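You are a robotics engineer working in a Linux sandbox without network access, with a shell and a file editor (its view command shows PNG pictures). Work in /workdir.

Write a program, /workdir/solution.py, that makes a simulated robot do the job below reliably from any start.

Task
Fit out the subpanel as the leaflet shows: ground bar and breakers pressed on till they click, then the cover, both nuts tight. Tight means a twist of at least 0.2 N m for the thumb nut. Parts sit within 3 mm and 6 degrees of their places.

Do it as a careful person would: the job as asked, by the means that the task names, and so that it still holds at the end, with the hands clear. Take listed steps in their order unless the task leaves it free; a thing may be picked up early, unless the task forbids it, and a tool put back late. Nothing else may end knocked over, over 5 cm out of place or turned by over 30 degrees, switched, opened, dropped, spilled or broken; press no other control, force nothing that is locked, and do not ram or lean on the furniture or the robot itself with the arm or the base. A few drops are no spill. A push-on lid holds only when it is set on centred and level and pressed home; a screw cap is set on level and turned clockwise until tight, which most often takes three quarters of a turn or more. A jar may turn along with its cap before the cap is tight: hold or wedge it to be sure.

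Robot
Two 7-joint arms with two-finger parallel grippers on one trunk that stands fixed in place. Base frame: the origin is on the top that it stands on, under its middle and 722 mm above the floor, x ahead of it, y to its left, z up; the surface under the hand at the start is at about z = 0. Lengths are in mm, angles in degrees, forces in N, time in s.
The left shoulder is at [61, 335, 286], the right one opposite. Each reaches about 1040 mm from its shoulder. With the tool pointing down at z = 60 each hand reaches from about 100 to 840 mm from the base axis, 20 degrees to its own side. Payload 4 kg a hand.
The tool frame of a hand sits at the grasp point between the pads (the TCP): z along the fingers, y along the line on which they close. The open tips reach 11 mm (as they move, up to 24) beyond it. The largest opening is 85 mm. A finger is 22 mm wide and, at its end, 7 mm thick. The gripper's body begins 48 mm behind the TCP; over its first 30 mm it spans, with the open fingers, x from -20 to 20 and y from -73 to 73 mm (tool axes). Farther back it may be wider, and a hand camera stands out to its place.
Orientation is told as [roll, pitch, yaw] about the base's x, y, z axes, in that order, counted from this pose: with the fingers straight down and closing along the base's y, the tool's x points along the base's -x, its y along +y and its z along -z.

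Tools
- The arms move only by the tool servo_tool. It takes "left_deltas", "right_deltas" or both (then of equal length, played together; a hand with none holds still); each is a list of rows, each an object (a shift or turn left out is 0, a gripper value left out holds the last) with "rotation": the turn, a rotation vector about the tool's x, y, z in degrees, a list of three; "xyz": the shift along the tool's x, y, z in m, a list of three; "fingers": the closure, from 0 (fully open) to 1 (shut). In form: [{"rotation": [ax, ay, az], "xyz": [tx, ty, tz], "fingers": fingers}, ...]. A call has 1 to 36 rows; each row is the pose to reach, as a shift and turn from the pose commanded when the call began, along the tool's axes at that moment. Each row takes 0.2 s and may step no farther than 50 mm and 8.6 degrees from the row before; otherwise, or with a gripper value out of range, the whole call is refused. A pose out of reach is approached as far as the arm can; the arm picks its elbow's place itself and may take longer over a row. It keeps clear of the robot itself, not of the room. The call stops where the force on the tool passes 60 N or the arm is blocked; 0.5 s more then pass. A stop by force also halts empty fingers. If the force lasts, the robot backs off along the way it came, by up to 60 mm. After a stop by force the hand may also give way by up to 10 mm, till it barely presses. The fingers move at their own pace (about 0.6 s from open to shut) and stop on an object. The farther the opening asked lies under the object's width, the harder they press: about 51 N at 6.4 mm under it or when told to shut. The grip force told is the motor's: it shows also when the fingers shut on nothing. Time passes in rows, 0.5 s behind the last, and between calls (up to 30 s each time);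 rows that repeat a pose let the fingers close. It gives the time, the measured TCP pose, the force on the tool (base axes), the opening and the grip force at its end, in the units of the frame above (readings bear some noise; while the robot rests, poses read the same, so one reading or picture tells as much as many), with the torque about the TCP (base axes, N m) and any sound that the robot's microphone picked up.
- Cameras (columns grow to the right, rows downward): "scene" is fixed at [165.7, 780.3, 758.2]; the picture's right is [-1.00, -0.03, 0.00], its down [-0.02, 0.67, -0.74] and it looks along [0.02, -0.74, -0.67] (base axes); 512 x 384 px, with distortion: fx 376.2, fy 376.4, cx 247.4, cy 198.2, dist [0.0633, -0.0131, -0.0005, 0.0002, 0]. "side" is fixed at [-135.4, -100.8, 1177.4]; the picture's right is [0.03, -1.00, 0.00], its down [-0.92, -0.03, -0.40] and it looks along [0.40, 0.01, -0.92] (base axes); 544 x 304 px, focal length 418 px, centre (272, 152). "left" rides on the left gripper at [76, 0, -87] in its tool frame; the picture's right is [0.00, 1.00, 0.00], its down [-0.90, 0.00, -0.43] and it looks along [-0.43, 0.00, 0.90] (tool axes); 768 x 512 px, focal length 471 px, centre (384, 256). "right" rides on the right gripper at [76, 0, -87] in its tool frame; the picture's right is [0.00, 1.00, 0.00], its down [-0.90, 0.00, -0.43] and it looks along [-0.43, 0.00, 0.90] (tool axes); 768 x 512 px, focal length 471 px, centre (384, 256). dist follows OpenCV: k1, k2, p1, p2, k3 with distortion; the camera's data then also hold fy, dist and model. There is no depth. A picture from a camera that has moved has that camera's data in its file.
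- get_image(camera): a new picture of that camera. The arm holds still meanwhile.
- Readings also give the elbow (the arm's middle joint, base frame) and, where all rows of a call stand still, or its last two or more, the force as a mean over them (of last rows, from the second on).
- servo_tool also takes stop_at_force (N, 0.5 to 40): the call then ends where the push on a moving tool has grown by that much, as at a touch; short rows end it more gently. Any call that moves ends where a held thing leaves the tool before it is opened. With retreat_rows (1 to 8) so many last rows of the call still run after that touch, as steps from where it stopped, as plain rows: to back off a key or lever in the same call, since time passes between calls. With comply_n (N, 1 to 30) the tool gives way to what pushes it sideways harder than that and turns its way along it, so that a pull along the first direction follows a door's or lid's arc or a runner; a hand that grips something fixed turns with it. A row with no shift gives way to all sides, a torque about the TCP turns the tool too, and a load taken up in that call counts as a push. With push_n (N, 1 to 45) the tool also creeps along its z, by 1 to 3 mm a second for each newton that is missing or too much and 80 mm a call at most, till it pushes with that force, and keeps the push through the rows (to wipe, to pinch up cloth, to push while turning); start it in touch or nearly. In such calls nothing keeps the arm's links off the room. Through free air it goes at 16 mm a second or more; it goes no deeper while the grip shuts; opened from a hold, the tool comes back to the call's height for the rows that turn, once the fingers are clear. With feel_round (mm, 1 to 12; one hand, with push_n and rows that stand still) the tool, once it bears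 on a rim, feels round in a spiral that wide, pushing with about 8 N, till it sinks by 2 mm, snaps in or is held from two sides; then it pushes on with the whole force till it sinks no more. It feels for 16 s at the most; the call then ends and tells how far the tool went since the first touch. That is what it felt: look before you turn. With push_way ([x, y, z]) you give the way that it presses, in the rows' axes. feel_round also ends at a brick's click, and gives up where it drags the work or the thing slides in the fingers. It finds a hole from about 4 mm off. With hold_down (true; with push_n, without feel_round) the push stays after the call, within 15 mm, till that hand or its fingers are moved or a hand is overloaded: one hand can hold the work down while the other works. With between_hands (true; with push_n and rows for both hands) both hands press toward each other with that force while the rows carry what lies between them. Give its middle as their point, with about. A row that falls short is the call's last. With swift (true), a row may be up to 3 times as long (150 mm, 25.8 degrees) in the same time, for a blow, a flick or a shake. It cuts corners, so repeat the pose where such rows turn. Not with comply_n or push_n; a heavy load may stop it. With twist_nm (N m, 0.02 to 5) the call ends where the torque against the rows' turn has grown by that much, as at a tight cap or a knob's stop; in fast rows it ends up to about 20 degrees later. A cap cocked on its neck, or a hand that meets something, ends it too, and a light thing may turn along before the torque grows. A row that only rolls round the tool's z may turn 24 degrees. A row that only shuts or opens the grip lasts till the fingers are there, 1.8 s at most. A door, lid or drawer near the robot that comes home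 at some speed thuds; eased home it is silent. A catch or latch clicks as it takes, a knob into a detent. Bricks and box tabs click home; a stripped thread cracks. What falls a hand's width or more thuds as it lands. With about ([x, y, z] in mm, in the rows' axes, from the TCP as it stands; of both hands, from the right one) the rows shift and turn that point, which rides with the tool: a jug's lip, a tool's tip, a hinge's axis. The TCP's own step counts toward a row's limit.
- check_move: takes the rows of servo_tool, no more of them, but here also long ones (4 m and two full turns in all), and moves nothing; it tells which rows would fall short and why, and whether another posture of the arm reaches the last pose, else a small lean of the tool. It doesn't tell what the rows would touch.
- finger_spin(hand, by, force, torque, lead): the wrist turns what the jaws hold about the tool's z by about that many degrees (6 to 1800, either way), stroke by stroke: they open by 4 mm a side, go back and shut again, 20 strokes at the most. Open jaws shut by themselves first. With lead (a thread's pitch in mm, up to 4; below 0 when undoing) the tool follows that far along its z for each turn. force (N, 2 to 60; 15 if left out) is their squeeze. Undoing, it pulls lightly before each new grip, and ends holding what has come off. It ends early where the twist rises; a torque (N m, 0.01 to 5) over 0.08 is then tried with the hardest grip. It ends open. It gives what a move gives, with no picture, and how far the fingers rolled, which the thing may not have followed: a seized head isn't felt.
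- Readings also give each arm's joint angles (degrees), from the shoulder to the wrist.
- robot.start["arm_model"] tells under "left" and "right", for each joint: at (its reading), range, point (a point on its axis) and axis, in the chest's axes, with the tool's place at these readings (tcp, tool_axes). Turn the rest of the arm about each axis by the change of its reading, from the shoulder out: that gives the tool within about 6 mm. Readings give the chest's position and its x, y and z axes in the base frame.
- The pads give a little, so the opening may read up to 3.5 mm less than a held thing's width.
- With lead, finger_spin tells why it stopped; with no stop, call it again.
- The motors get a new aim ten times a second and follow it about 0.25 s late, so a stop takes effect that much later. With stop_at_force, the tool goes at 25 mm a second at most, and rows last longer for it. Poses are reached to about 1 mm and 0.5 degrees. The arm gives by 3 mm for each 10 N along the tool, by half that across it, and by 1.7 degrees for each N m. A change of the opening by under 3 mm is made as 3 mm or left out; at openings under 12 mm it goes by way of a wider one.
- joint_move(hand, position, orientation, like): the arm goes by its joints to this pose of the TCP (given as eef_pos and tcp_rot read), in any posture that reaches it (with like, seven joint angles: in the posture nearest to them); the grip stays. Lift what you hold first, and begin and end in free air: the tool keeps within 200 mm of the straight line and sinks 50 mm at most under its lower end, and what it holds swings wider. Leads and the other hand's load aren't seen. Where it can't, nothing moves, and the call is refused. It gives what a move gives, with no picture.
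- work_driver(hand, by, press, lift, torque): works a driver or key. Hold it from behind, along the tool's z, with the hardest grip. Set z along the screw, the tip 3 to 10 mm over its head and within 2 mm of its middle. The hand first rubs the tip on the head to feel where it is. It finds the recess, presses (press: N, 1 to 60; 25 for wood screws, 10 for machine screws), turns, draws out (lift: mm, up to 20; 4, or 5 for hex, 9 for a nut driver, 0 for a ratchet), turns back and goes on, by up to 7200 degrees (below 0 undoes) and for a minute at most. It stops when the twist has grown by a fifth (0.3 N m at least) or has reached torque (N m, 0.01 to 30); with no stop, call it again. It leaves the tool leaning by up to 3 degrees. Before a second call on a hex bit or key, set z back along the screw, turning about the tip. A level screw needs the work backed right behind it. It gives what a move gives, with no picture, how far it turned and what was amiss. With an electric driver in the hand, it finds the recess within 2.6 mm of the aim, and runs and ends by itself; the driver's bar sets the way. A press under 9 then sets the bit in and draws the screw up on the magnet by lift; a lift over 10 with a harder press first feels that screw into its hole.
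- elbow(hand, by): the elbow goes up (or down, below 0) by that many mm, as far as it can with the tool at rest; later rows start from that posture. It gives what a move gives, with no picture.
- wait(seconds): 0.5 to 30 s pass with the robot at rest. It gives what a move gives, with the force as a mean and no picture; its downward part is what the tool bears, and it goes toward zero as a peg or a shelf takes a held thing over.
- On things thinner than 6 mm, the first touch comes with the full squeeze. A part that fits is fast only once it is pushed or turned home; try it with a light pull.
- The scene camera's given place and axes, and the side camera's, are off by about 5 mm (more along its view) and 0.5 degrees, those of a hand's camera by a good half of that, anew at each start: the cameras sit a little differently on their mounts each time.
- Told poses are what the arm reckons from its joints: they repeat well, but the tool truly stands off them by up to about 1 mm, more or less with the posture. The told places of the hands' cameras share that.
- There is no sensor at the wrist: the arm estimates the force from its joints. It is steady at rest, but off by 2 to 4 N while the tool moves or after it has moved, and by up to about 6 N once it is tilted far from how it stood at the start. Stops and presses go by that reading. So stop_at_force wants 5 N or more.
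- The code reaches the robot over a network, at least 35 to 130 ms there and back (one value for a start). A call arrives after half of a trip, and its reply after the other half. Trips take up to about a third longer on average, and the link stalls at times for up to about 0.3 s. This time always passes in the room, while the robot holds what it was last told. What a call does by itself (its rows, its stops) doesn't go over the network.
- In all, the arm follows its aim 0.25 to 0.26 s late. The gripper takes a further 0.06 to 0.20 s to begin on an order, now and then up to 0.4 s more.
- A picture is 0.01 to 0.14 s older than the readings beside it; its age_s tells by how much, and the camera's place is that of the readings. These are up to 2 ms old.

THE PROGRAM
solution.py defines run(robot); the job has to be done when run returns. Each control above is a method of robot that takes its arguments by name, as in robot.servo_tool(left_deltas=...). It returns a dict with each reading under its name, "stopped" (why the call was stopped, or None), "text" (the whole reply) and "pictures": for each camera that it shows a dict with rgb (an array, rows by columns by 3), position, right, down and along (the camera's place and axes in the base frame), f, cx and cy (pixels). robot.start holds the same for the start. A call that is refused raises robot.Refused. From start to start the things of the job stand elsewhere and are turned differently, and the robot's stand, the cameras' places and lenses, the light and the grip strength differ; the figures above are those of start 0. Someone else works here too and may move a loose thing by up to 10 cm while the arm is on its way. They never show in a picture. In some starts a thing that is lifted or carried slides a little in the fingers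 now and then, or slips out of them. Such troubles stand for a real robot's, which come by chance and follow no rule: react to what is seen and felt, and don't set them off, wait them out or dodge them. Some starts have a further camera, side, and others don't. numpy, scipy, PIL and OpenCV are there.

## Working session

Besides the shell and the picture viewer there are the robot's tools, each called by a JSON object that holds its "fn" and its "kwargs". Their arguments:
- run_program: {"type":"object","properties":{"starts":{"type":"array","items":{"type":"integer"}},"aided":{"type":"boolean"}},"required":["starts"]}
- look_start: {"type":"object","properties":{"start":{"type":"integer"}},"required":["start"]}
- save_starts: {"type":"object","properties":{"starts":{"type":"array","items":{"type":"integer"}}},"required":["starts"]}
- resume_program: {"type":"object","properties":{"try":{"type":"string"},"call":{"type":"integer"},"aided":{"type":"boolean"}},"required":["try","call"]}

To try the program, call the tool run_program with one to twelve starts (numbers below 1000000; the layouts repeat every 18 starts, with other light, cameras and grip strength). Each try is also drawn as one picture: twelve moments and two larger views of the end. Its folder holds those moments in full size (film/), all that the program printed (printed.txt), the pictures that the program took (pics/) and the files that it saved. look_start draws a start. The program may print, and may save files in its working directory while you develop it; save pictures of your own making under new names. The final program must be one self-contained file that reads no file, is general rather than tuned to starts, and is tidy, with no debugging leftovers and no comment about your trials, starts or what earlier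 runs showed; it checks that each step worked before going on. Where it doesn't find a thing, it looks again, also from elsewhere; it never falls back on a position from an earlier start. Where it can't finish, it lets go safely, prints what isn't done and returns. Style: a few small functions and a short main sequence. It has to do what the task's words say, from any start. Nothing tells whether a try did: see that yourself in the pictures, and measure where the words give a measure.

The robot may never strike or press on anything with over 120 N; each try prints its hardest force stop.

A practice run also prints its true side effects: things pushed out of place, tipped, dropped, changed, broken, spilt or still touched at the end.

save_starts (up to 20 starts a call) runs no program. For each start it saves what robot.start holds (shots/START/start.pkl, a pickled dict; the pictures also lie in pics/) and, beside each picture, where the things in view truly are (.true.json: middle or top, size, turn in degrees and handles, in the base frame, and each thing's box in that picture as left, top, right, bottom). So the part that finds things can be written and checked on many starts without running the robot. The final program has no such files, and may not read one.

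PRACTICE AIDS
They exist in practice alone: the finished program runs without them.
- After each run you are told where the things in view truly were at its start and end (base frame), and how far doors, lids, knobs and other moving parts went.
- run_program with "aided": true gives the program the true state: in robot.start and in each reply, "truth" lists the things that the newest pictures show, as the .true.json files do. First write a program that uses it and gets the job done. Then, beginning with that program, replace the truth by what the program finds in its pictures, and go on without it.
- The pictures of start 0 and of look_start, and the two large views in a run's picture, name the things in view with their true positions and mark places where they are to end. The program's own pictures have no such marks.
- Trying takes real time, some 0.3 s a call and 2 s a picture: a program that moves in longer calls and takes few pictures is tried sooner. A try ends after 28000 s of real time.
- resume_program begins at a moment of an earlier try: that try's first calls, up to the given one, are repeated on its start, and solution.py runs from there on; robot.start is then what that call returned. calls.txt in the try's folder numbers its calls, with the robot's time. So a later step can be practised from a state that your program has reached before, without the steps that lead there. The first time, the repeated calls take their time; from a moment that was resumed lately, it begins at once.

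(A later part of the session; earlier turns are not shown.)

```bash
cd /workdir; ls; cat kin0.py; cat xall3.py
```

```text
cal1.py
cal2.py
cal3.py
eng.py
k0.tmp
kin0.py
meas.py
mont.py
par1.pkl
pics
runs
shots
solution.py
start0
tri.py
truth.py
v
xall.py
xall2.py
xall3.py
xl3.py
xl4.py
xlib.py
xlib2.py
import numpy as np
from scipy.spatial.transform import Rotation as Rot
def turn(axis, deg):
    """Rotation matrices about a unit axis, for an array of angles in degrees."""
    a = np.radians(np.asarray(deg, float))[..., None, None]
    x, y, z = axis
    K = np.array([[0, -z, y], [z, 0, -x], [-y, x, 0]], float)
    return np.eye(3) + np.sin(a) * K + (1 - np.cos(a)) * (K @ K)
def unit(v): return v/np.linalg.norm(v,axis=-1,keepdims=True)
def zyz(R, flip):
    b = np.arctan2(np.hypot(R[..., 0, 2], R[..., 1, 2]), R[..., 2, 2]) * flip
    a = np.arctan2(R[..., 1, 2] * flip, R[..., 0, 2] * flip)
    c = np.arctan2(R[..., 2, 1] * flip, -R[..., 2, 0] * flip)
    return np.degrees(np.stack([a, b, c], -1))
class Arm:
    def __init__(s, model, chest):
        pts = np.array(model['point'] + [model['tcp']], float) + chest
        axes = unit(np.array(model['axis'], float))
        u, _, vt = np.linalg.svd(np.array(model['tool_axes'], float).T)
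        tool = u @ vt
        for j, q in enumerate(model['at']):
            R = turn(axes[j], -q)
            pts[j + 1:] = (pts[j + 1:] - pts[j]) @ R.T + pts[j]
            axes[j + 1:] = axes[j + 1:] @ R.T
            tool = R @ tool
        s.pts, s.axes, s.tool = pts, axes, tool
        s.range = np.array(model['range'], float)
        s.sign = np.sign(axes[:, 1] + axes[:, 2])
        s.shoulder = np.array([*pts[0, :2], pts[1, 2]])
        s.upper, s.fore, s.hand = np.diff(pts[[1, 3, 5, 7], 2])
    def fk(s, q):
        q = np.asarray(q, float)
        R = np.broadcast_to(np.eye(3), q.shape[:-1] + (3, 3))
        P, A = [np.broadcast_to(s.pts[0], q.shape[:-1] + (3,))], []
        for j in range(7):
            A.append(R @ s.axes[j])
            R = R @ turn(s.axes[j], q[..., j])
            P.append(P[-1] + R @ (s.pts[j + 1] - s.pts[j]))
        return np.stack(P, -2), R @ s.tool, np.stack(A, -2)
    def polish(s,q,p,R,n=4):
        for _ in range(n):
            P,Rq,A=s.fk(q)
            E=R@np.swapaxes(Rq,-1,-2)
            w=0.5*np.stack([E[...,2,1]-E[...,1,2],E[...,0,2]-E[...,2,0],E[...,1,0]-E[...,0,1]],-1)
            e=np.concatenate([p-P[...,7,:],300*w],-1)
            J=np.concatenate([np.cross(A,P[...,7:,:]-P[...,:7,:]),300*A],-1)
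            q=q+np.degrees((J@np.linalg.solve(np.swapaxes(J,-1,-2)@J+100*np.eye(6),e[...,None]))[...,0])
        return q,np.linalg.norm(e,axis=-1)
    def postures(s,p,R,swivels=(0.01,20,-20,40,-40,60,-60),margin=5):
        d=p-s.hand*R[:,2]-s.shoulder; L=np.linalg.norm(d)
        c=(L*L-s.upper**2-s.fore**2)/(2*s.upper*s.fore)
        if abs(c)>=1: return np.zeros((0,7)),np.zeros(0)
        q4=np.degrees(np.arccos(c)); n=d/L
        a=(L*L+s.upper**2-s.fore**2)/(2*L); h=np.sqrt(s.upper**2-a*a)
        sw=np.array(swivels,float)
        up=turn(n,sw)@unit(np.array([0,0,1.])-n*n[2])
        z=unit(a*n+h*up); y=unit(np.cross(up,n)); R3=np.stack([np.cross(y,z),y,z],-1)
        W=np.swapaxes(R3@turn([0,1,0],q4),1,2)@R@s.tool.T
        Q=np.concatenate([np.c_[zyz(R3,f),np.full(len(sw),q4),zyz(W,g)] for f in(1,-1) for g in (1,-1)])*s.sign
        sw=np.tile(sw,4)
        Q,e=s.polish(Q,p,R)
        ok=(e<2)&(Q>s.range[:,0]+margin).all(1)&(Q<s.range[:,1]-margin).all(1)
        return Q[ok],sw[ok]
if __name__=='__main__':
    import pickle
    np.set_printoptions(precision=3,suppress=True,linewidth=150)
    for st in (0,1,15):
      d=pickle.load(open(f'shots/{st}/start.pkl','rb'))
      for h in('left','right'):
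        A=Arm(d['arm_model'][h],np.array(d['chest position']))
        if st==0: print(A.pts.round(1).tolist(),A.axes.round(3).tolist(),A.tool.round(3).tolist())
        print(A.sign,A.upper,A.fore,A.hand,A.shoulder)
    d=pickle.load(open(f'shots/0/start.pkl','rb'));A=Arm(d['arm_model']['right'],np.array(d['chest position']))
    import glob
    from xlib import rpy
    for f in sorted(glob.glob('runs/002_start0/leaf*.pkl'))+['runs/002_start0/cover0.pkl']:
        r=pickle.load(open(f,'rb'))['reply']
        if 'right_joint angles' not in r: print(r.keys()); break
        P,R,_=A.fk(r['right_joint angles']); print(f,r['right_joint angles'],P[7]-r['right_eef_pos'])
    Q,sw=A.postures(np.array([320,-480,230.]),rpy(0,25,0)); print(np.c_[Q,sw].round(0))
    Q,sw=A.postures(np.array([470,-272,347.]),rpy(0,0,0)); print(np.c_[Q,sw].round(0))
import numpy as np, cv2, pickle, os, sys, time
from scipy.spatial.transform import Rotation as Rot
R0=np.diag([-1.,1,-1])
def rpy(r,p,y): return Rot.from_euler('xyz',[r,p,y],degrees=True).as_matrix()@R0
def to_rpy(R): return Rot.from_matrix(R@R0).as_euler('xyz',degrees=True)
class X:
    def __init__(s,robot):
        s.r=robot; s.last=robot.start; s.n=0
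    def pose(s,h): return np.array(s.last[h+'_eef_pos'],float), rpy(*s.last[h+'_tcp_rot'])
    def go(s,h,p,R,f=None,step=40,ang=7.5,**kw):
        p=np.array(p,float)
        for it in range(10):
            p0,Ra=s.pose(h)
            d=Ra.T@(p-p0); rv=Rot.from_matrix(Ra.T@R).as_rotvec(degrees=True)
            n=max(1,int(np.ceil(max(np.linalg.norm(d)/step,np.linalg.norm(rv)/ang))))
            rows=[dict(xyz=(d*(i+1)/n/1000).tolist(),rotation=(rv*(i+1)/n).tolist()) for i in range(min(n,36))]
            if f is not None:
                for r in rows: r['fingers']=f
            s.last=s.r.servo_tool(**{h+'_deltas':rows},**kw)
            if n<=36 or s.last['stopped']: break
        p1,R1=s.pose(h)
        if s.last['stopped'] or np.abs(p1-p).max()>2 or getattr(s,'v',0): print('go',h,p.round(1),'err',(p1-p).round(1),Rot.from_matrix(R1.T@R).as_rotvec(degrees=True).round(1),'F',s.last[h+'_contact_force'],'w',s.last[h+'_width'],'stop',s.last['stopped'],'t',s.last['time_s'])
        return s.last
    def snap(s,cam,name):
        r=s.r.get_image(camera=cam)
        pic=r['pictures'][cam]
        pickle.dump(dict(pic=pic,reply={k:v for k,v in r.items() if k!='pictures'}),open(name+'.pkl','wb'))
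        cv2.imwrite(name+'.png',pic['rgb'][...,::-1])
        return pic
import numpy as np
from scipy.spatial.transform import Rotation as Rot
def turn(axis, deg):
    """Rotation matrices about a unit axis, for an array of angles in degrees."""
    a = np.radians(np.asarray(deg, float))[..., None, None]
    x, y, z = axis
    K = np.array([[0, -z, y], [z, 0, -x], [-y, x, 0]], float)
    return np.eye(3) + np.sin(a) * K + (1 - np.cos(a)) * (K @ K)
def unit(v): return v/np.linalg.norm(v,axis=-1,keepdims=True)
def zyz(R, flip):
    b = np.arctan2(np.hypot(R[..., 0, 2], R[..., 1, 2]), R[..., 2, 2]) * flip
    a = np.arctan2(R[..., 1, 2] * flip, R[..., 0, 2] * flip)
    c = np.arctan2(R[..., 2, 1] * flip, -R[..., 2, 0] * flip)
    return np.degrees(np.stack([a, b, c], -1))
class Arm:
    def __init__(s, model, chest):
        pts = np.array(model['point'] + [model['tcp']], float) + chest
        axes = unit(np.array(model['axis'], float))
        u, _, vt = np.linalg.svd(np.array(model['tool_axes'], float).T)
        tool = u @ vt
        for j, q in enumerate(model['at']):
            R = turn(axes[j], -q)
            pts[j + 1:] = (pts[j + 1:] - pts[j]) @ R.T + pts[j]
            axes[j + 1:] = axes[j + 1:] @ R.T
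            tool = R @ tool
        s.pts, s.axes, s.tool = pts, axes, tool
        s.range = np.array(model['range'], float)
        s.sign = np.sign(axes[:, 1] + axes[:, 2])
        s.shoulder = np.array([*pts[0, :2], pts[1, 2]])
        s.upper, s.fore, s.hand = np.diff(pts[[1, 3, 5, 7], 2])
    def fk(s, q):
        q = np.asarray(q, float)
        R = np.broadcast_to(np.eye(3), q.shape[:-1] + (3, 3))
        P, A = [np.broadcast_to(s.pts[0], q.shape[:-1] + (3,))], []
        for j in range(7):
            A.append(R @ s.axes[j])
            R = R @ turn(s.axes[j], q[..., j])
            P.append(P[-1] + R @ (s.pts[j + 1] - s.pts[j]))
        return np.stack(P, -2), R @ s.tool, np.stack(A, -2)
    def polish(s,q,p,R,n=4):
        for _ in range(n):
            P,Rq,A=s.fk(q)
            E=R@np.swapaxes(Rq,-1,-2)
            w=0.5*np.stack([E[...,2,1]-E[...,1,2],E[...,0,2]-E[...,2,0],E[...,1,0]-E[...,0,1]],-1)
            e=np.concatenate([p-P[...,7,:],300*w],-1)
            J=np.concatenate([np.cross(A,P[...,7:,:]-P[...,:7,:]),300*A],-1)
            q=q+np.degrees((J@np.linalg.solve(np.swapaxes(J,-1,-2)@J+100*np.eye(6),e[...,None]))[...,0])
        return q,np.linalg.norm(e,axis=-1)
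    def postures(s,p,R,swivels=(0.01,20,-20,40,-40,60,-60),margin=5):
        d=p-s.hand*R[:,2]-s.shoulder; L=np.linalg.norm(d)
        c=(L*L-s.upper**2-s.fore**2)/(2*s.upper*s.fore)
        if abs(c)>=1: return np.zeros((0,7)),np.zeros(0)
        q4=np.degrees(np.arccos(c)); n=d/L
        a=(L*L+s.upper**2-s.fore**2)/(2*L); h=np.sqrt(s.upper**2-a*a)
        sw=np.array(swivels,float)
        up=turn(n,sw)@unit(np.array([0,0,1.])-n*n[2])
        z=unit(a*n+h*up); y=unit(np.cross(up,n)); R3=np.stack([np.cross(y,z),y,z],-1)
        W=np.swapaxes(R3@turn([0,1,0],q4),1,2)@R@s.tool.T
        Q=np.concatenate([np.c_[zyz(R3,f),np.full(len(sw),q4),zyz(W,g)] for f in(1,-1) for g in (1,-1)])*s.sign
        sw=np.tile(sw,4)
        Q,e=s.polish(Q,p,R)
        ok=(e<2)&(Q>s.range[:,0]+margin).all(1)&(Q<s.range[:,1]-margin).all(1)
        return Q[ok],sw[ok]
CAMP=np.array([76.,0,-87]); CAMR=np.array([[0,1,0],[-.9027,0,-.4303],[-.4303,0,.9027]]).T
def campose(target,az,el,dist,roll=0):
    a,e=np.radians([az,el]); back=np.array([np.cos(e)*np.cos(a),np.cos(e)*np.sin(a),np.sin(e)])
    z=-back; x=np.array([np.sin(a),-np.cos(a),0]); y=np.cross(z,x)
    Rc=np.c_[x,y,z]@turn([0,0,1],roll)
    R=Rc@CAMR.T; u,_,vt=np.linalg.svd(R); R=u@vt
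    return np.array(target)+dist*back-R@CAMP,R
class Y(X):
    def __init__(s,robot):
        super().__init__(robot)
        s.A={h:Arm(robot.start['arm_model'][h],np.array(robot.start['chest position'])) for h in('left','right')}
    def jm(s,h,p,R,maxsw=61):
        q0=np.array(s.last[h+'_joint angles'])
        Q,sw=s.A[h].postures(np.array(p,float),R)
        if not len(Q): print('no posture',h,np.round(p)); return False
        c=np.abs(Q-q0).max(1)+np.abs(Q-q0).sum(1)*.3+np.abs(sw)
        for i in np.argsort(c)[:3]:
            t0=s.last['time_s']
            try: s.last=s.r.joint_move(hand=h,position=[float(v) for v in p],orientation=to_rpy(R).tolist(),like=Q[i].tolist())
            except s.r.Refused as e:
                print('refused',h,np.round(p),Q[i].round(),str(e)[:300]); continue
            p1,R1=s.pose(h); q=np.array(s.last[h+'_joint angles'])
            print('jm',h,np.round(p),'dq',np.abs(Q[i]-q0).max().round(),'dt',round(s.last['time_s']-t0,1),'err',(p1-p).round(1),'qerr',np.abs(q-Q[i]).max().round(1),'fk',(s.A[h].fk(q)[0][7]-p1).round(1),s.last['stopped'] or '')
            return True
        return False
    def view(s,h,name,target,az,el,dist,roll=0):
        p,R=campose(target,az,el,dist,roll)
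        if s.jm(h,p+[0,0,max(0,230-p[2])],R):
            s.go(h,p,R); s.snap(h,name); s.go(h,p+[0,0,max(0,230-p[2])],R)
    def snap(s,cam,name):
        pic=s.r.get_image(camera=cam)['pictures'][cam]
        pickle.dump(dict(pic=pic,hand=cam,reply={k:v for k,v in s.last.items() if k!='pictures'}),open(name+'.pkl','wb'))
        cv2.imwrite(name+'.png',pic['rgb'][...,::-1])
def frame(R=np.eye(3), p=(0,0,0)):
    T=np.eye(4); T[:3,:3]=R; T[:3,3]=p; return T
inv=np.linalg.inv
def rz(a): return turn([0,0,1],a)
def ry(a): return turn([0,1,0],a)
def rx(a): return turn([1,0,0],a)
def tip(w): return 11+np.sqrt(57.5**2-(w/2-5.7)**2)-44
def fo(w): return float(np.clip(1-w/85.,0,1))
class Z(Y):
    def T(s,h): p,R=s.pose(h); return frame(R,p)
    def G(s,h,T,f=None,**kw): return s.go(h,T[:3,3],T[:3,:3],f,**kw)
    def J(s,h,T): return s.jm(h,T[:3,3],T[:3,:3])
    def rep(s,h,tag=''):
        L=s.last; extra=[l for l in L['text'].split('\n') if not l.startswith(('time_s','left_','right_','chest','hardest','stops so','stopped','left joints','right joints'))]
        print(tag,'t',L['time_s'],L[h+'_eef_pos'],L[h+'_tcp_rot'],'F',L[h+'_contact_force'],'M',L[h+'_torque'],'w',L[h+'_width'],'g',L[h+'_grip_force'],(L['stopped'] or '')[:150].replace('the force on the tool changed by as much as was asked; the commanded pose now lies on','F'),extra or '')
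    def rows(s,h,rows,tag='',**kw):
        s.last=s.r.servo_tool(**{h+'_deltas':rows},**kw); s.rep(h,tag); return s.last
    def grip(s,h,f): return s.rows(h,[dict(fingers=f)]*2,'grip%.2f'%f)
    def tr(s,h,name):
        r=s.r.get_image(camera=h)
        for t in r.get('truth',[]):
            if name in t['name']: print('  truth',t['name'],t['centre'],t['yaw'],t['tilt'])
def up(T,d): return frame(p=[0,0,d])@T
BOX=frame(rz(-89.93),[300.3,-179.6,0])
class W(Z):
    cmd={}
    def J(s,h,T):
        ok=s.jm(h,T[:3,3],T[:3,:3])
        if ok: s.cmd[h]=T
        return ok
    def M(s,h,T,step=30,ang=7.5,tag=None,**kw):
        D=inv(s.cmd[h])@T; d=D[:3,3]; rv=Rot.from_matrix(D[:3,:3]).as_rotvec(degrees=True)
        n=max(1,int(np.ceil(max(np.linalg.norm(d)/step,np.linalg.norm(rv)/ang))))
        s.last=s.r.servo_tool(**{h+'_deltas':[dict(xyz=(d*(i+1)/n/1000).tolist(),rotation=(rv*(i+1)/n).tolist()) for i in range(n)]},**kw)
        e=s.T(h)[:3,3]-T[:3,3]
        if tag or s.last['stopped'] or np.abs(e).max()>1.5: s.rep(h,f'{tag} err {e.round(1)}')
        s.cmd[h]=s.T(h) if s.last['stopped'] else T
    def w(s,h,w): s.last=s.r.servo_tool(**{h+'_deltas':[dict(fingers=fo(w))]}); w or s.rep(h,'shut')
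def grasp(c,z,y,w,reach=0):
    z=np.array(z,float)/np.linalg.norm(z); y=np.array(y,float); R=np.c_[np.cross(y,z),y,z]
    return frame(R,np.array(c)-z*(tip(w)-reach))
def camup(T,G):
    return G if (T@G)[2,0]>0 else G@frame(rz(180))
```

```bash
cd /workdir; cat eng.py; cat truth.py; ls runs; head -c 3000 runs/007*/printed.txt
```

```text
import numpy as np, cv2, pickle
from scipy.spatial.transform import Rotation as Rot
from scipy.optimize import least_squares
from xlib import rpy
def frame(R=np.eye(3), p=(0,0,0)):
    T=np.eye(4); T[:3,:3]=R; T[:3,3]=p; return T
def at(T,P): return np.asarray(P,float)@T[:3,:3].T+T[:3,3]
inv=np.linalg.inv
def tw(x): return frame(Rot.from_rotvec(x[3:6],degrees=True).as_matrix(),x[:3])
def rz(a): return Rot.from_euler('z',a,degrees=True).as_matrix()
COL=dict(wood=(200,165,115),dark=(45,45,45),grey=(135,135,133),red=(190,55,50),green=(50,140,70),blue=(45,90,170),copper=(190,110,60),paper=(215,208,190),steel=(190,190,188),rim=(175,175,175),pad=(85,85,85),hole=(25,22,20))
CN=list(COL)
def feat(rgb):
    rgb=np.asarray(rgb,np.float32)+12; L=np.log(rgb)
    m=L.mean(-1); return np.stack([m,1.5*(L[...,0]-L[...,1]),2*(0.5*(L[...,0]+L[...,1])-L[...,2])],-1)
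CF=feat(list(COL.values()))
def block(x,y,z,c):
    x=(-x,x) if np.isscalar(x) else x; y=(-y,y) if np.isscalar(y) else y
    return (np.array([[x[0],y[0]],[x[1],y[0]],[x[1],y[1]],[x[0],y[1]]],float),z,c)
def peg(x,y,r,z,c,n=12):
    a=np.arange(n)*2*np.pi/n; return (np.c_[x+r*np.cos(a),y+r*np.sin(a)],z,c)
class Shape:
    def __init__(s,solids,counts=None,step=4):
        N,D,S,A,B=[],[],[],[],[]
        for poly,(z0,z1),c in solids:
            e=np.roll(poly,-1,0)-poly; n=np.c_[e[:,1],-e[:,0],0*e[:,0]]/np.linalg.norm(e,axis=1)[:,None]
            S.append(len(D)); N+=[*n,[0,0,1],[0,0,-1]]; D+=[*(n[:,:2]*poly).sum(1),z1,-z0]
            lo,hi=(np.c_[poly,np.full(len(poly),z)] for z in (z0,z1))
            A+=[*lo,*hi,*lo]; B+=[*np.roll(lo,-1,0),*np.roll(hi,-1,0),*hi]
        s.N,s.D,s.S,s.A,s.B=map(np.array,(N,D,S,A,B)); s.col=np.array([CN.index(c) for *_,c in solids])
        L=np.linalg.norm(s.B-s.A,axis=1)
        s.counts=counts if counts is not None else np.where(L>1.2,np.maximum(1,(L/step).astype(int)),0)
        i=np.repeat(np.arange(len(L)),s.counts); t=np.concatenate([(np.arange(k)+1)/(k+1) for k in s.counts])
        s.P=s.A[i]+t[:,None]*(s.B-s.A)[i]; s.dir=((s.B-s.A)/L[:,None])[i]
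    def cast(s,o,d):
        den=d@s.N.T+1e-9; t=(s.D-s.N@o)/den
        a=np.maximum.reduceat(np.where(den<0,t,-np.inf),s.S,1); b=np.minimum.reduceat(np.where(den>0,t,np.inf),s.S,1)
        a=np.where((a<b)&(a>0),a,np.inf); k=a.argmin(1); z=a.min(1)
        return z,np.where(np.isfinite(z),s.col[k],0)
class View:
    def __init__(s,d):
        pic=d['pic']; s.hand=d['hand']; s.rgb=pic['rgb']; s.f=pic['f']; s.c=np.array([pic['cx']-.5,pic['cy']-.5])
        u,_,vt=np.linalg.svd(np.c_[pic['right'],pic['down'],pic['along']]); s.T0=frame(u@vt,pic['position']); s.T=s.T0
        s.F=cv2.GaussianBlur(feat(s.rgb),(0,0),.7); s.reply=d['reply']
        s.ok=np.ones(s.rgb.shape[:2],np.uint8)
        for poly in ([[0,512],[0,455],[110,415],[150,350],[190,322],[250,322],[250,420],[205,512]],[[768,512],[768,455],[665,415],[630,350],[590,322],[540,322],[540,420],[590,512]]): cv2.fillPoly(s.ok,[np.array(poly)],0)
    def proj(s,P,T=None):
        q=at(inv(s.T if T is None else T),P); return q[...,:2]/q[...,2:]*s.f+s.c,q[...,2]
    def rays(s,uv): return np.c_[(uv-s.c)/s.f,np.ones(len(uv))]@s.T[:3,:3].T
def outline(v,shape,T,off=1.2):
    uv,z=v.proj(at(T,shape.P)); t=v.proj(at(T,shape.P+shape.dir))[0]-uv
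    n=np.c_[-t[:,1],t[:,0]]/np.linalg.norm(t,axis=1)[:,None]
    k=np.flatnonzero((z>30)&(uv>8).all(1)&(uv<[759,503]).all(1)); k=k[v.ok[uv[k,1].astype(int),uv[k,0].astype(int)]>0]
    o=at(inv(T),v.T[:3,3])
    (za,ca),(zb,cb),(zc,_)=(shape.cast(o,v.rays(uv[k]+sg*n[k])@T[:3,:3]) for sg in(-off,off,0))
    keep=(ca!=cb)&(zc>z[k]-.5)&(np.minimum(za,zb)>z[k]-4)&(np.minimum(za,zb)<z[k]+4)
    k=k[keep]; return k,uv[k],n[k],ca[keep],cb[keep]
def measure(v,shape,T,R):
    k,uv,n,ca,cb=outline(v,shape,T)
    if not len(k): return k,uv,n,np.zeros(0)
    s=np.arange(-R-1,R+1.01,.5); g=(uv[:,None]+s[None,:,None]*n[:,None]).astype(np.float32)
    prof=cv2.remap(v.F,g[...,0],g[...,1],cv2.INTER_LINEAR,borderMode=cv2.BORDER_REPLICATE)
    d=CF[cb]-CF[ca]; dn=np.linalg.norm(d,axis=1); p=(prof*(d/dn[:,None])[:,None]).sum(2)
    G=p[:,4:]-p[:,:-4]; s=s[2:-2]
    j=(G*np.exp(-.5*(s/R)**2))[:,1:-1].argmax(1)+1; r=np.arange(len(k))
    a,b,c=G[r,j-1],G[r,j],G[r,j+1]; e=s[j]+.25*np.clip((a-c)/np.minimum(a-2*b+c,-1e-6),-1,1)
    good=(b>.12*dn)&(b>.03)&(b>=a)&(b>=c)
    return k[good],(uv+e[:,None]*n)[good],n[good],e[good]
def draw(v,shape,T,s=3,crop=None,gamma=.65,img=None):
    im=cv2.resize(v.rgb[...,::-1],None,fx=s,fy=s,interpolation=cv2.INTER_CUBIC); im=(255*(im/255.)**gamma).astype(np.uint8)
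    k,uv,n,ca,cb=outline(v,shape,T)
    for p in uv: cv2.circle(im,tuple(np.round((p+.5)*s-.5).astype(int)),1,(255,0,255),-1)
    if crop is None: lo=np.maximum(uv.min(0)-10,0)*s; hi=(uv.max(0)+10)*s
    else: c=v.proj(at(T,crop[0]))[0]; lo=np.maximum(c-crop[1:],0)*s; hi=(c+crop[1:])*s
    return im[int(lo[1]):int(hi[1]),int(lo[0]):int(hi[0])]
def loadv(n,run='004_start0'): return View(pickle.load(open(f'/workdir/runs/{run}/{n}.pkl','rb')))
def bundle(par,free,obs,Rs=(8,5,3,2,2),prior=None):
    """obs: (view, make_shape(par), make_pose(par))"""
    par=dict(par); prior=prior or {}
    def he(p,v): return v.T0@tw(np.array([p.get(v.hand[0]+'h%d'%i,0) for i in range(6)]))
    for R in Rs:
        M=[]
        for v,ms,mp in obs:
            v.T=he(par,v); sh=Shape(ms(par)); M.append((sh.counts,*measure(v,sh,mp(par),R)))
        def res(x):
            p={**par,**dict(zip(free,x))}; out=[]; cache={}
            for (v,ms,mp),(cnt,k,uv,n,e) in zip(obs,M):
                if ms not in cache: cache[ms]=Shape(ms(p),cnt)
                out.append(((v.proj(at(mp(p),cache[ms].P[k]),he(p,v))[0]-uv)*n).sum(1))
            return np.concatenate(out+[.3*(x-x0)])
        x0=np.array([par[f] for f in free],float)
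        r=least_squares(res,x0,loss='cauchy',f_scale=R/3,max_nfev=8,diff_step=None,x_scale=1.)
        par.update(zip(free,r.x))
    print('n',len(r.fun),'mad px',np.median(np.abs(r.fun)).round(2))
    for v,_,_ in obs: v.T=he(par,v)
    return par
import json,glob
def things(s):
    out=[]
    for f in sorted(glob.glob(f'/workdir/shots/{s}/pics/*.true.json')):
        for t in json.load(open(f))['things']:
            if not any(o['name']==t['name'] and o['centre']==t['centre'] for o in out): out.append(t)
    return sorted(out,key=lambda t:t['name'])
if __name__=='__main__':
    import sys
    for s in sys.argv[1:]:
        print('--',s)
        for t in things(s): print(' ',t['name'],[int(x) for x in t['centre']],[int(x) for x in t['size']],'yaw',int(t['yaw']),'tilt',t['tilt'],{k:v for k,v in t.items() if k not in('name','centre','size','yaw','tilt','box','foot_top_z')} or '')
002_start0
004_start0
005_start0
006_start0
007_start0
down err [ 0.1  1.  -0.6] t 72.7 [450.1, 171.0, 45.9] [0.0, 0.2, -154.0] F [0.3, 1.1, 1.4] M [-0.38, -0.05, 0.24] w 35.9 g 0.0  
shut t 73.9 [450.1, 170.0, 46.9] [0.0, 0.2, -154.0] F [0.8, 2.6, 0.9] M [-0.63, -0.09, 0.2] w 0.0 g 41.1  
jm left [ 350. -180.  176.] dq 102.0 dt 5.9 err [-0.4 -0.7  0. ] qerr 1.5 fk [0.1 0.1 0.5] 
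touch err [ 0.   0.5 -0.2] t 85.2 [350.3, -179.0, 43.3] [0.0, 0.0, -89.8] F [0.0, 0.3, -1.0] M [-0.3, -0.02, 0.21] w 0.0 g 40.7  
step err [-0.1 -0.3  0.3] t 85.9 [350.2, -179.8, 40.8] [0.1, -0.1, -89.7] F [-0.4, 2.1, 2.2] M [-0.65, -0.08, 0.0] w 0.0 g 40.8  
step err [-0.6 -1.3  2.4] t 86.7 [349.7, -180.8, 39.9] [0.3, -0.2, -89.7] F [-1.7, 1.7, 4.4] M [-0.46, -0.15, 0.12] w 0.0 g 41.0  
step err [-0.9 -1.6  4.7] t 87.4 [349.4, -181.1, 39.2] [0.6, -0.2, -89.7] F [-2.2, 3.4, 8.2] M [-0.45, -0.26, 0.3] w 0.0 g 40.2  
step err [-1.  -1.8  7.2] t 88.2 [349.3, -181.3, 38.7] [0.9, -0.3, -89.6] F [-3.3, 3.7, 12.6] M [-0.67, -0.42, 0.25] w 0.0 g 40.9  
step err [-1.8 -2.3  9. ] t 88.9 [348.5, -181.8, 37.5] [1.2, -0.4, -89.6] F [-3.5, 3.7, 15.2] M [-0.53, -0.45, 0.29] w 0.0 g 41.2  
step err [-1.9 -2.8 11.5] t 89.7 [348.4, -182.3, 37.0] [1.5, -0.5, -89.5] F [-8.2, 6.3, 19.6] M [-0.51, -0.95, 0.47] w 0.0 g 40.5  
step err [-2.1 -3.  13.7] t 90.5 [348.2, -182.5, 36.2] [1.9, -0.6, -89.4] F [-9.1, 5.5, 21.5] M [-0.32, -1.16, 0.49] w 0.0 g 41.0  
step err [-3.4 -4.5 15. ] t 91.2 [346.9, -184.0, 34.5] [2.1, -0.6, -89.4] F [-9.1, 5.3, 26.5] M [-0.13, -0.96, 0.62] w 0.0 g 40.9  
step err [-3.6 -4.8 17.3] t 92.0 [346.7, -184.3, 33.8] [2.4, -0.6, -89.4] F [-10.5, 5.9, 29.8] M [-0.2, -1.15, 0.54] w 0.0 g 41.0  
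step err [-4.  -5.7 19.1] t 92.7 [346.3, -185.2, 32.6] [2.6, -0.8, -89.4] F [-11.5, 6.1, 29.7] M [-0.11, -1.23, 0.47] w 0.0 g 40.8  
 t 94.4 [338.2, -185.1, 31.2] [2.9, -0.5, -89.6] F [-9.0, 2.6, 0.7] M [0.05, -0.45, 0.22] w 18.1 g 0.0  
  truth ground bar [516.0, 103.0, 8.0] 116.0 96
jm left [400. 400. 300.] dq 170.0 dt 11.0 err [-0.2  0.1 -0.1] qerr 1.8 fk [0.5 0.2 0.1] 
jm right [ 298. -469.  131.] dq 78.0 dt 4.6 err [-0.4  0.2 -0.3] qerr 0.5 fk [-0.2 -0.1  0. ] 
down err [-0.2  0.2  0.1] t 114.8 [297.8, -468.7, 41.6] [0.0, 0.1, 26.3] F [-2.4, -1.3, -1.3] M [0.19, -0.37, 0.11] w 30.0 g 0.0  
shut t 116.0 [297.7, -468.8, 41.7] [0.0, 0.1, 26.3] F [-2.7, -1.9, -1.5] M [0.31, -0.54, -0.02] w 11.9 g 51.5  
lift err [-0.7  0.4  0.1] t 117.7 [297.3, -468.5, 171.6] [0.1, 0.1, 26.3] F [-2.1, 0.0, -5.2] M [0.04, -0.3, -0.08] w 11.9 g 50.7  
jm right [ 313. -180.  175.] dq 78.0 dt 5.7 err [ 0.1 -0.2 -0.6] qerr 1.6 fk [ 0.3 -0.1  0. ] 
pre err [-0.2 -0.8 -0.4] t 124.5 [312.6, -180.4, 117.1] [-0.1, 0.1, -90.2] F [-1.6, 0.9, -5.8] M [0.01, -0.27, 0.07] w 11.9 g 50.6  
  truth panel cover [300.0, -188.0, 98.0] -90.0 1
set err [ 0.2 -0.2 21.3] t 126.1 [313.0, -179.8, 112.8] [-0.3, -0.4, -90.2] F [-1.4, 1.3, -4.0] M [-0.25, -0.25, -0.01] w 11.9 g 51.0 stopped in row 5 (right hand): F the row's line, as far along as t 
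  truth panel cover [301.0, -187.
```

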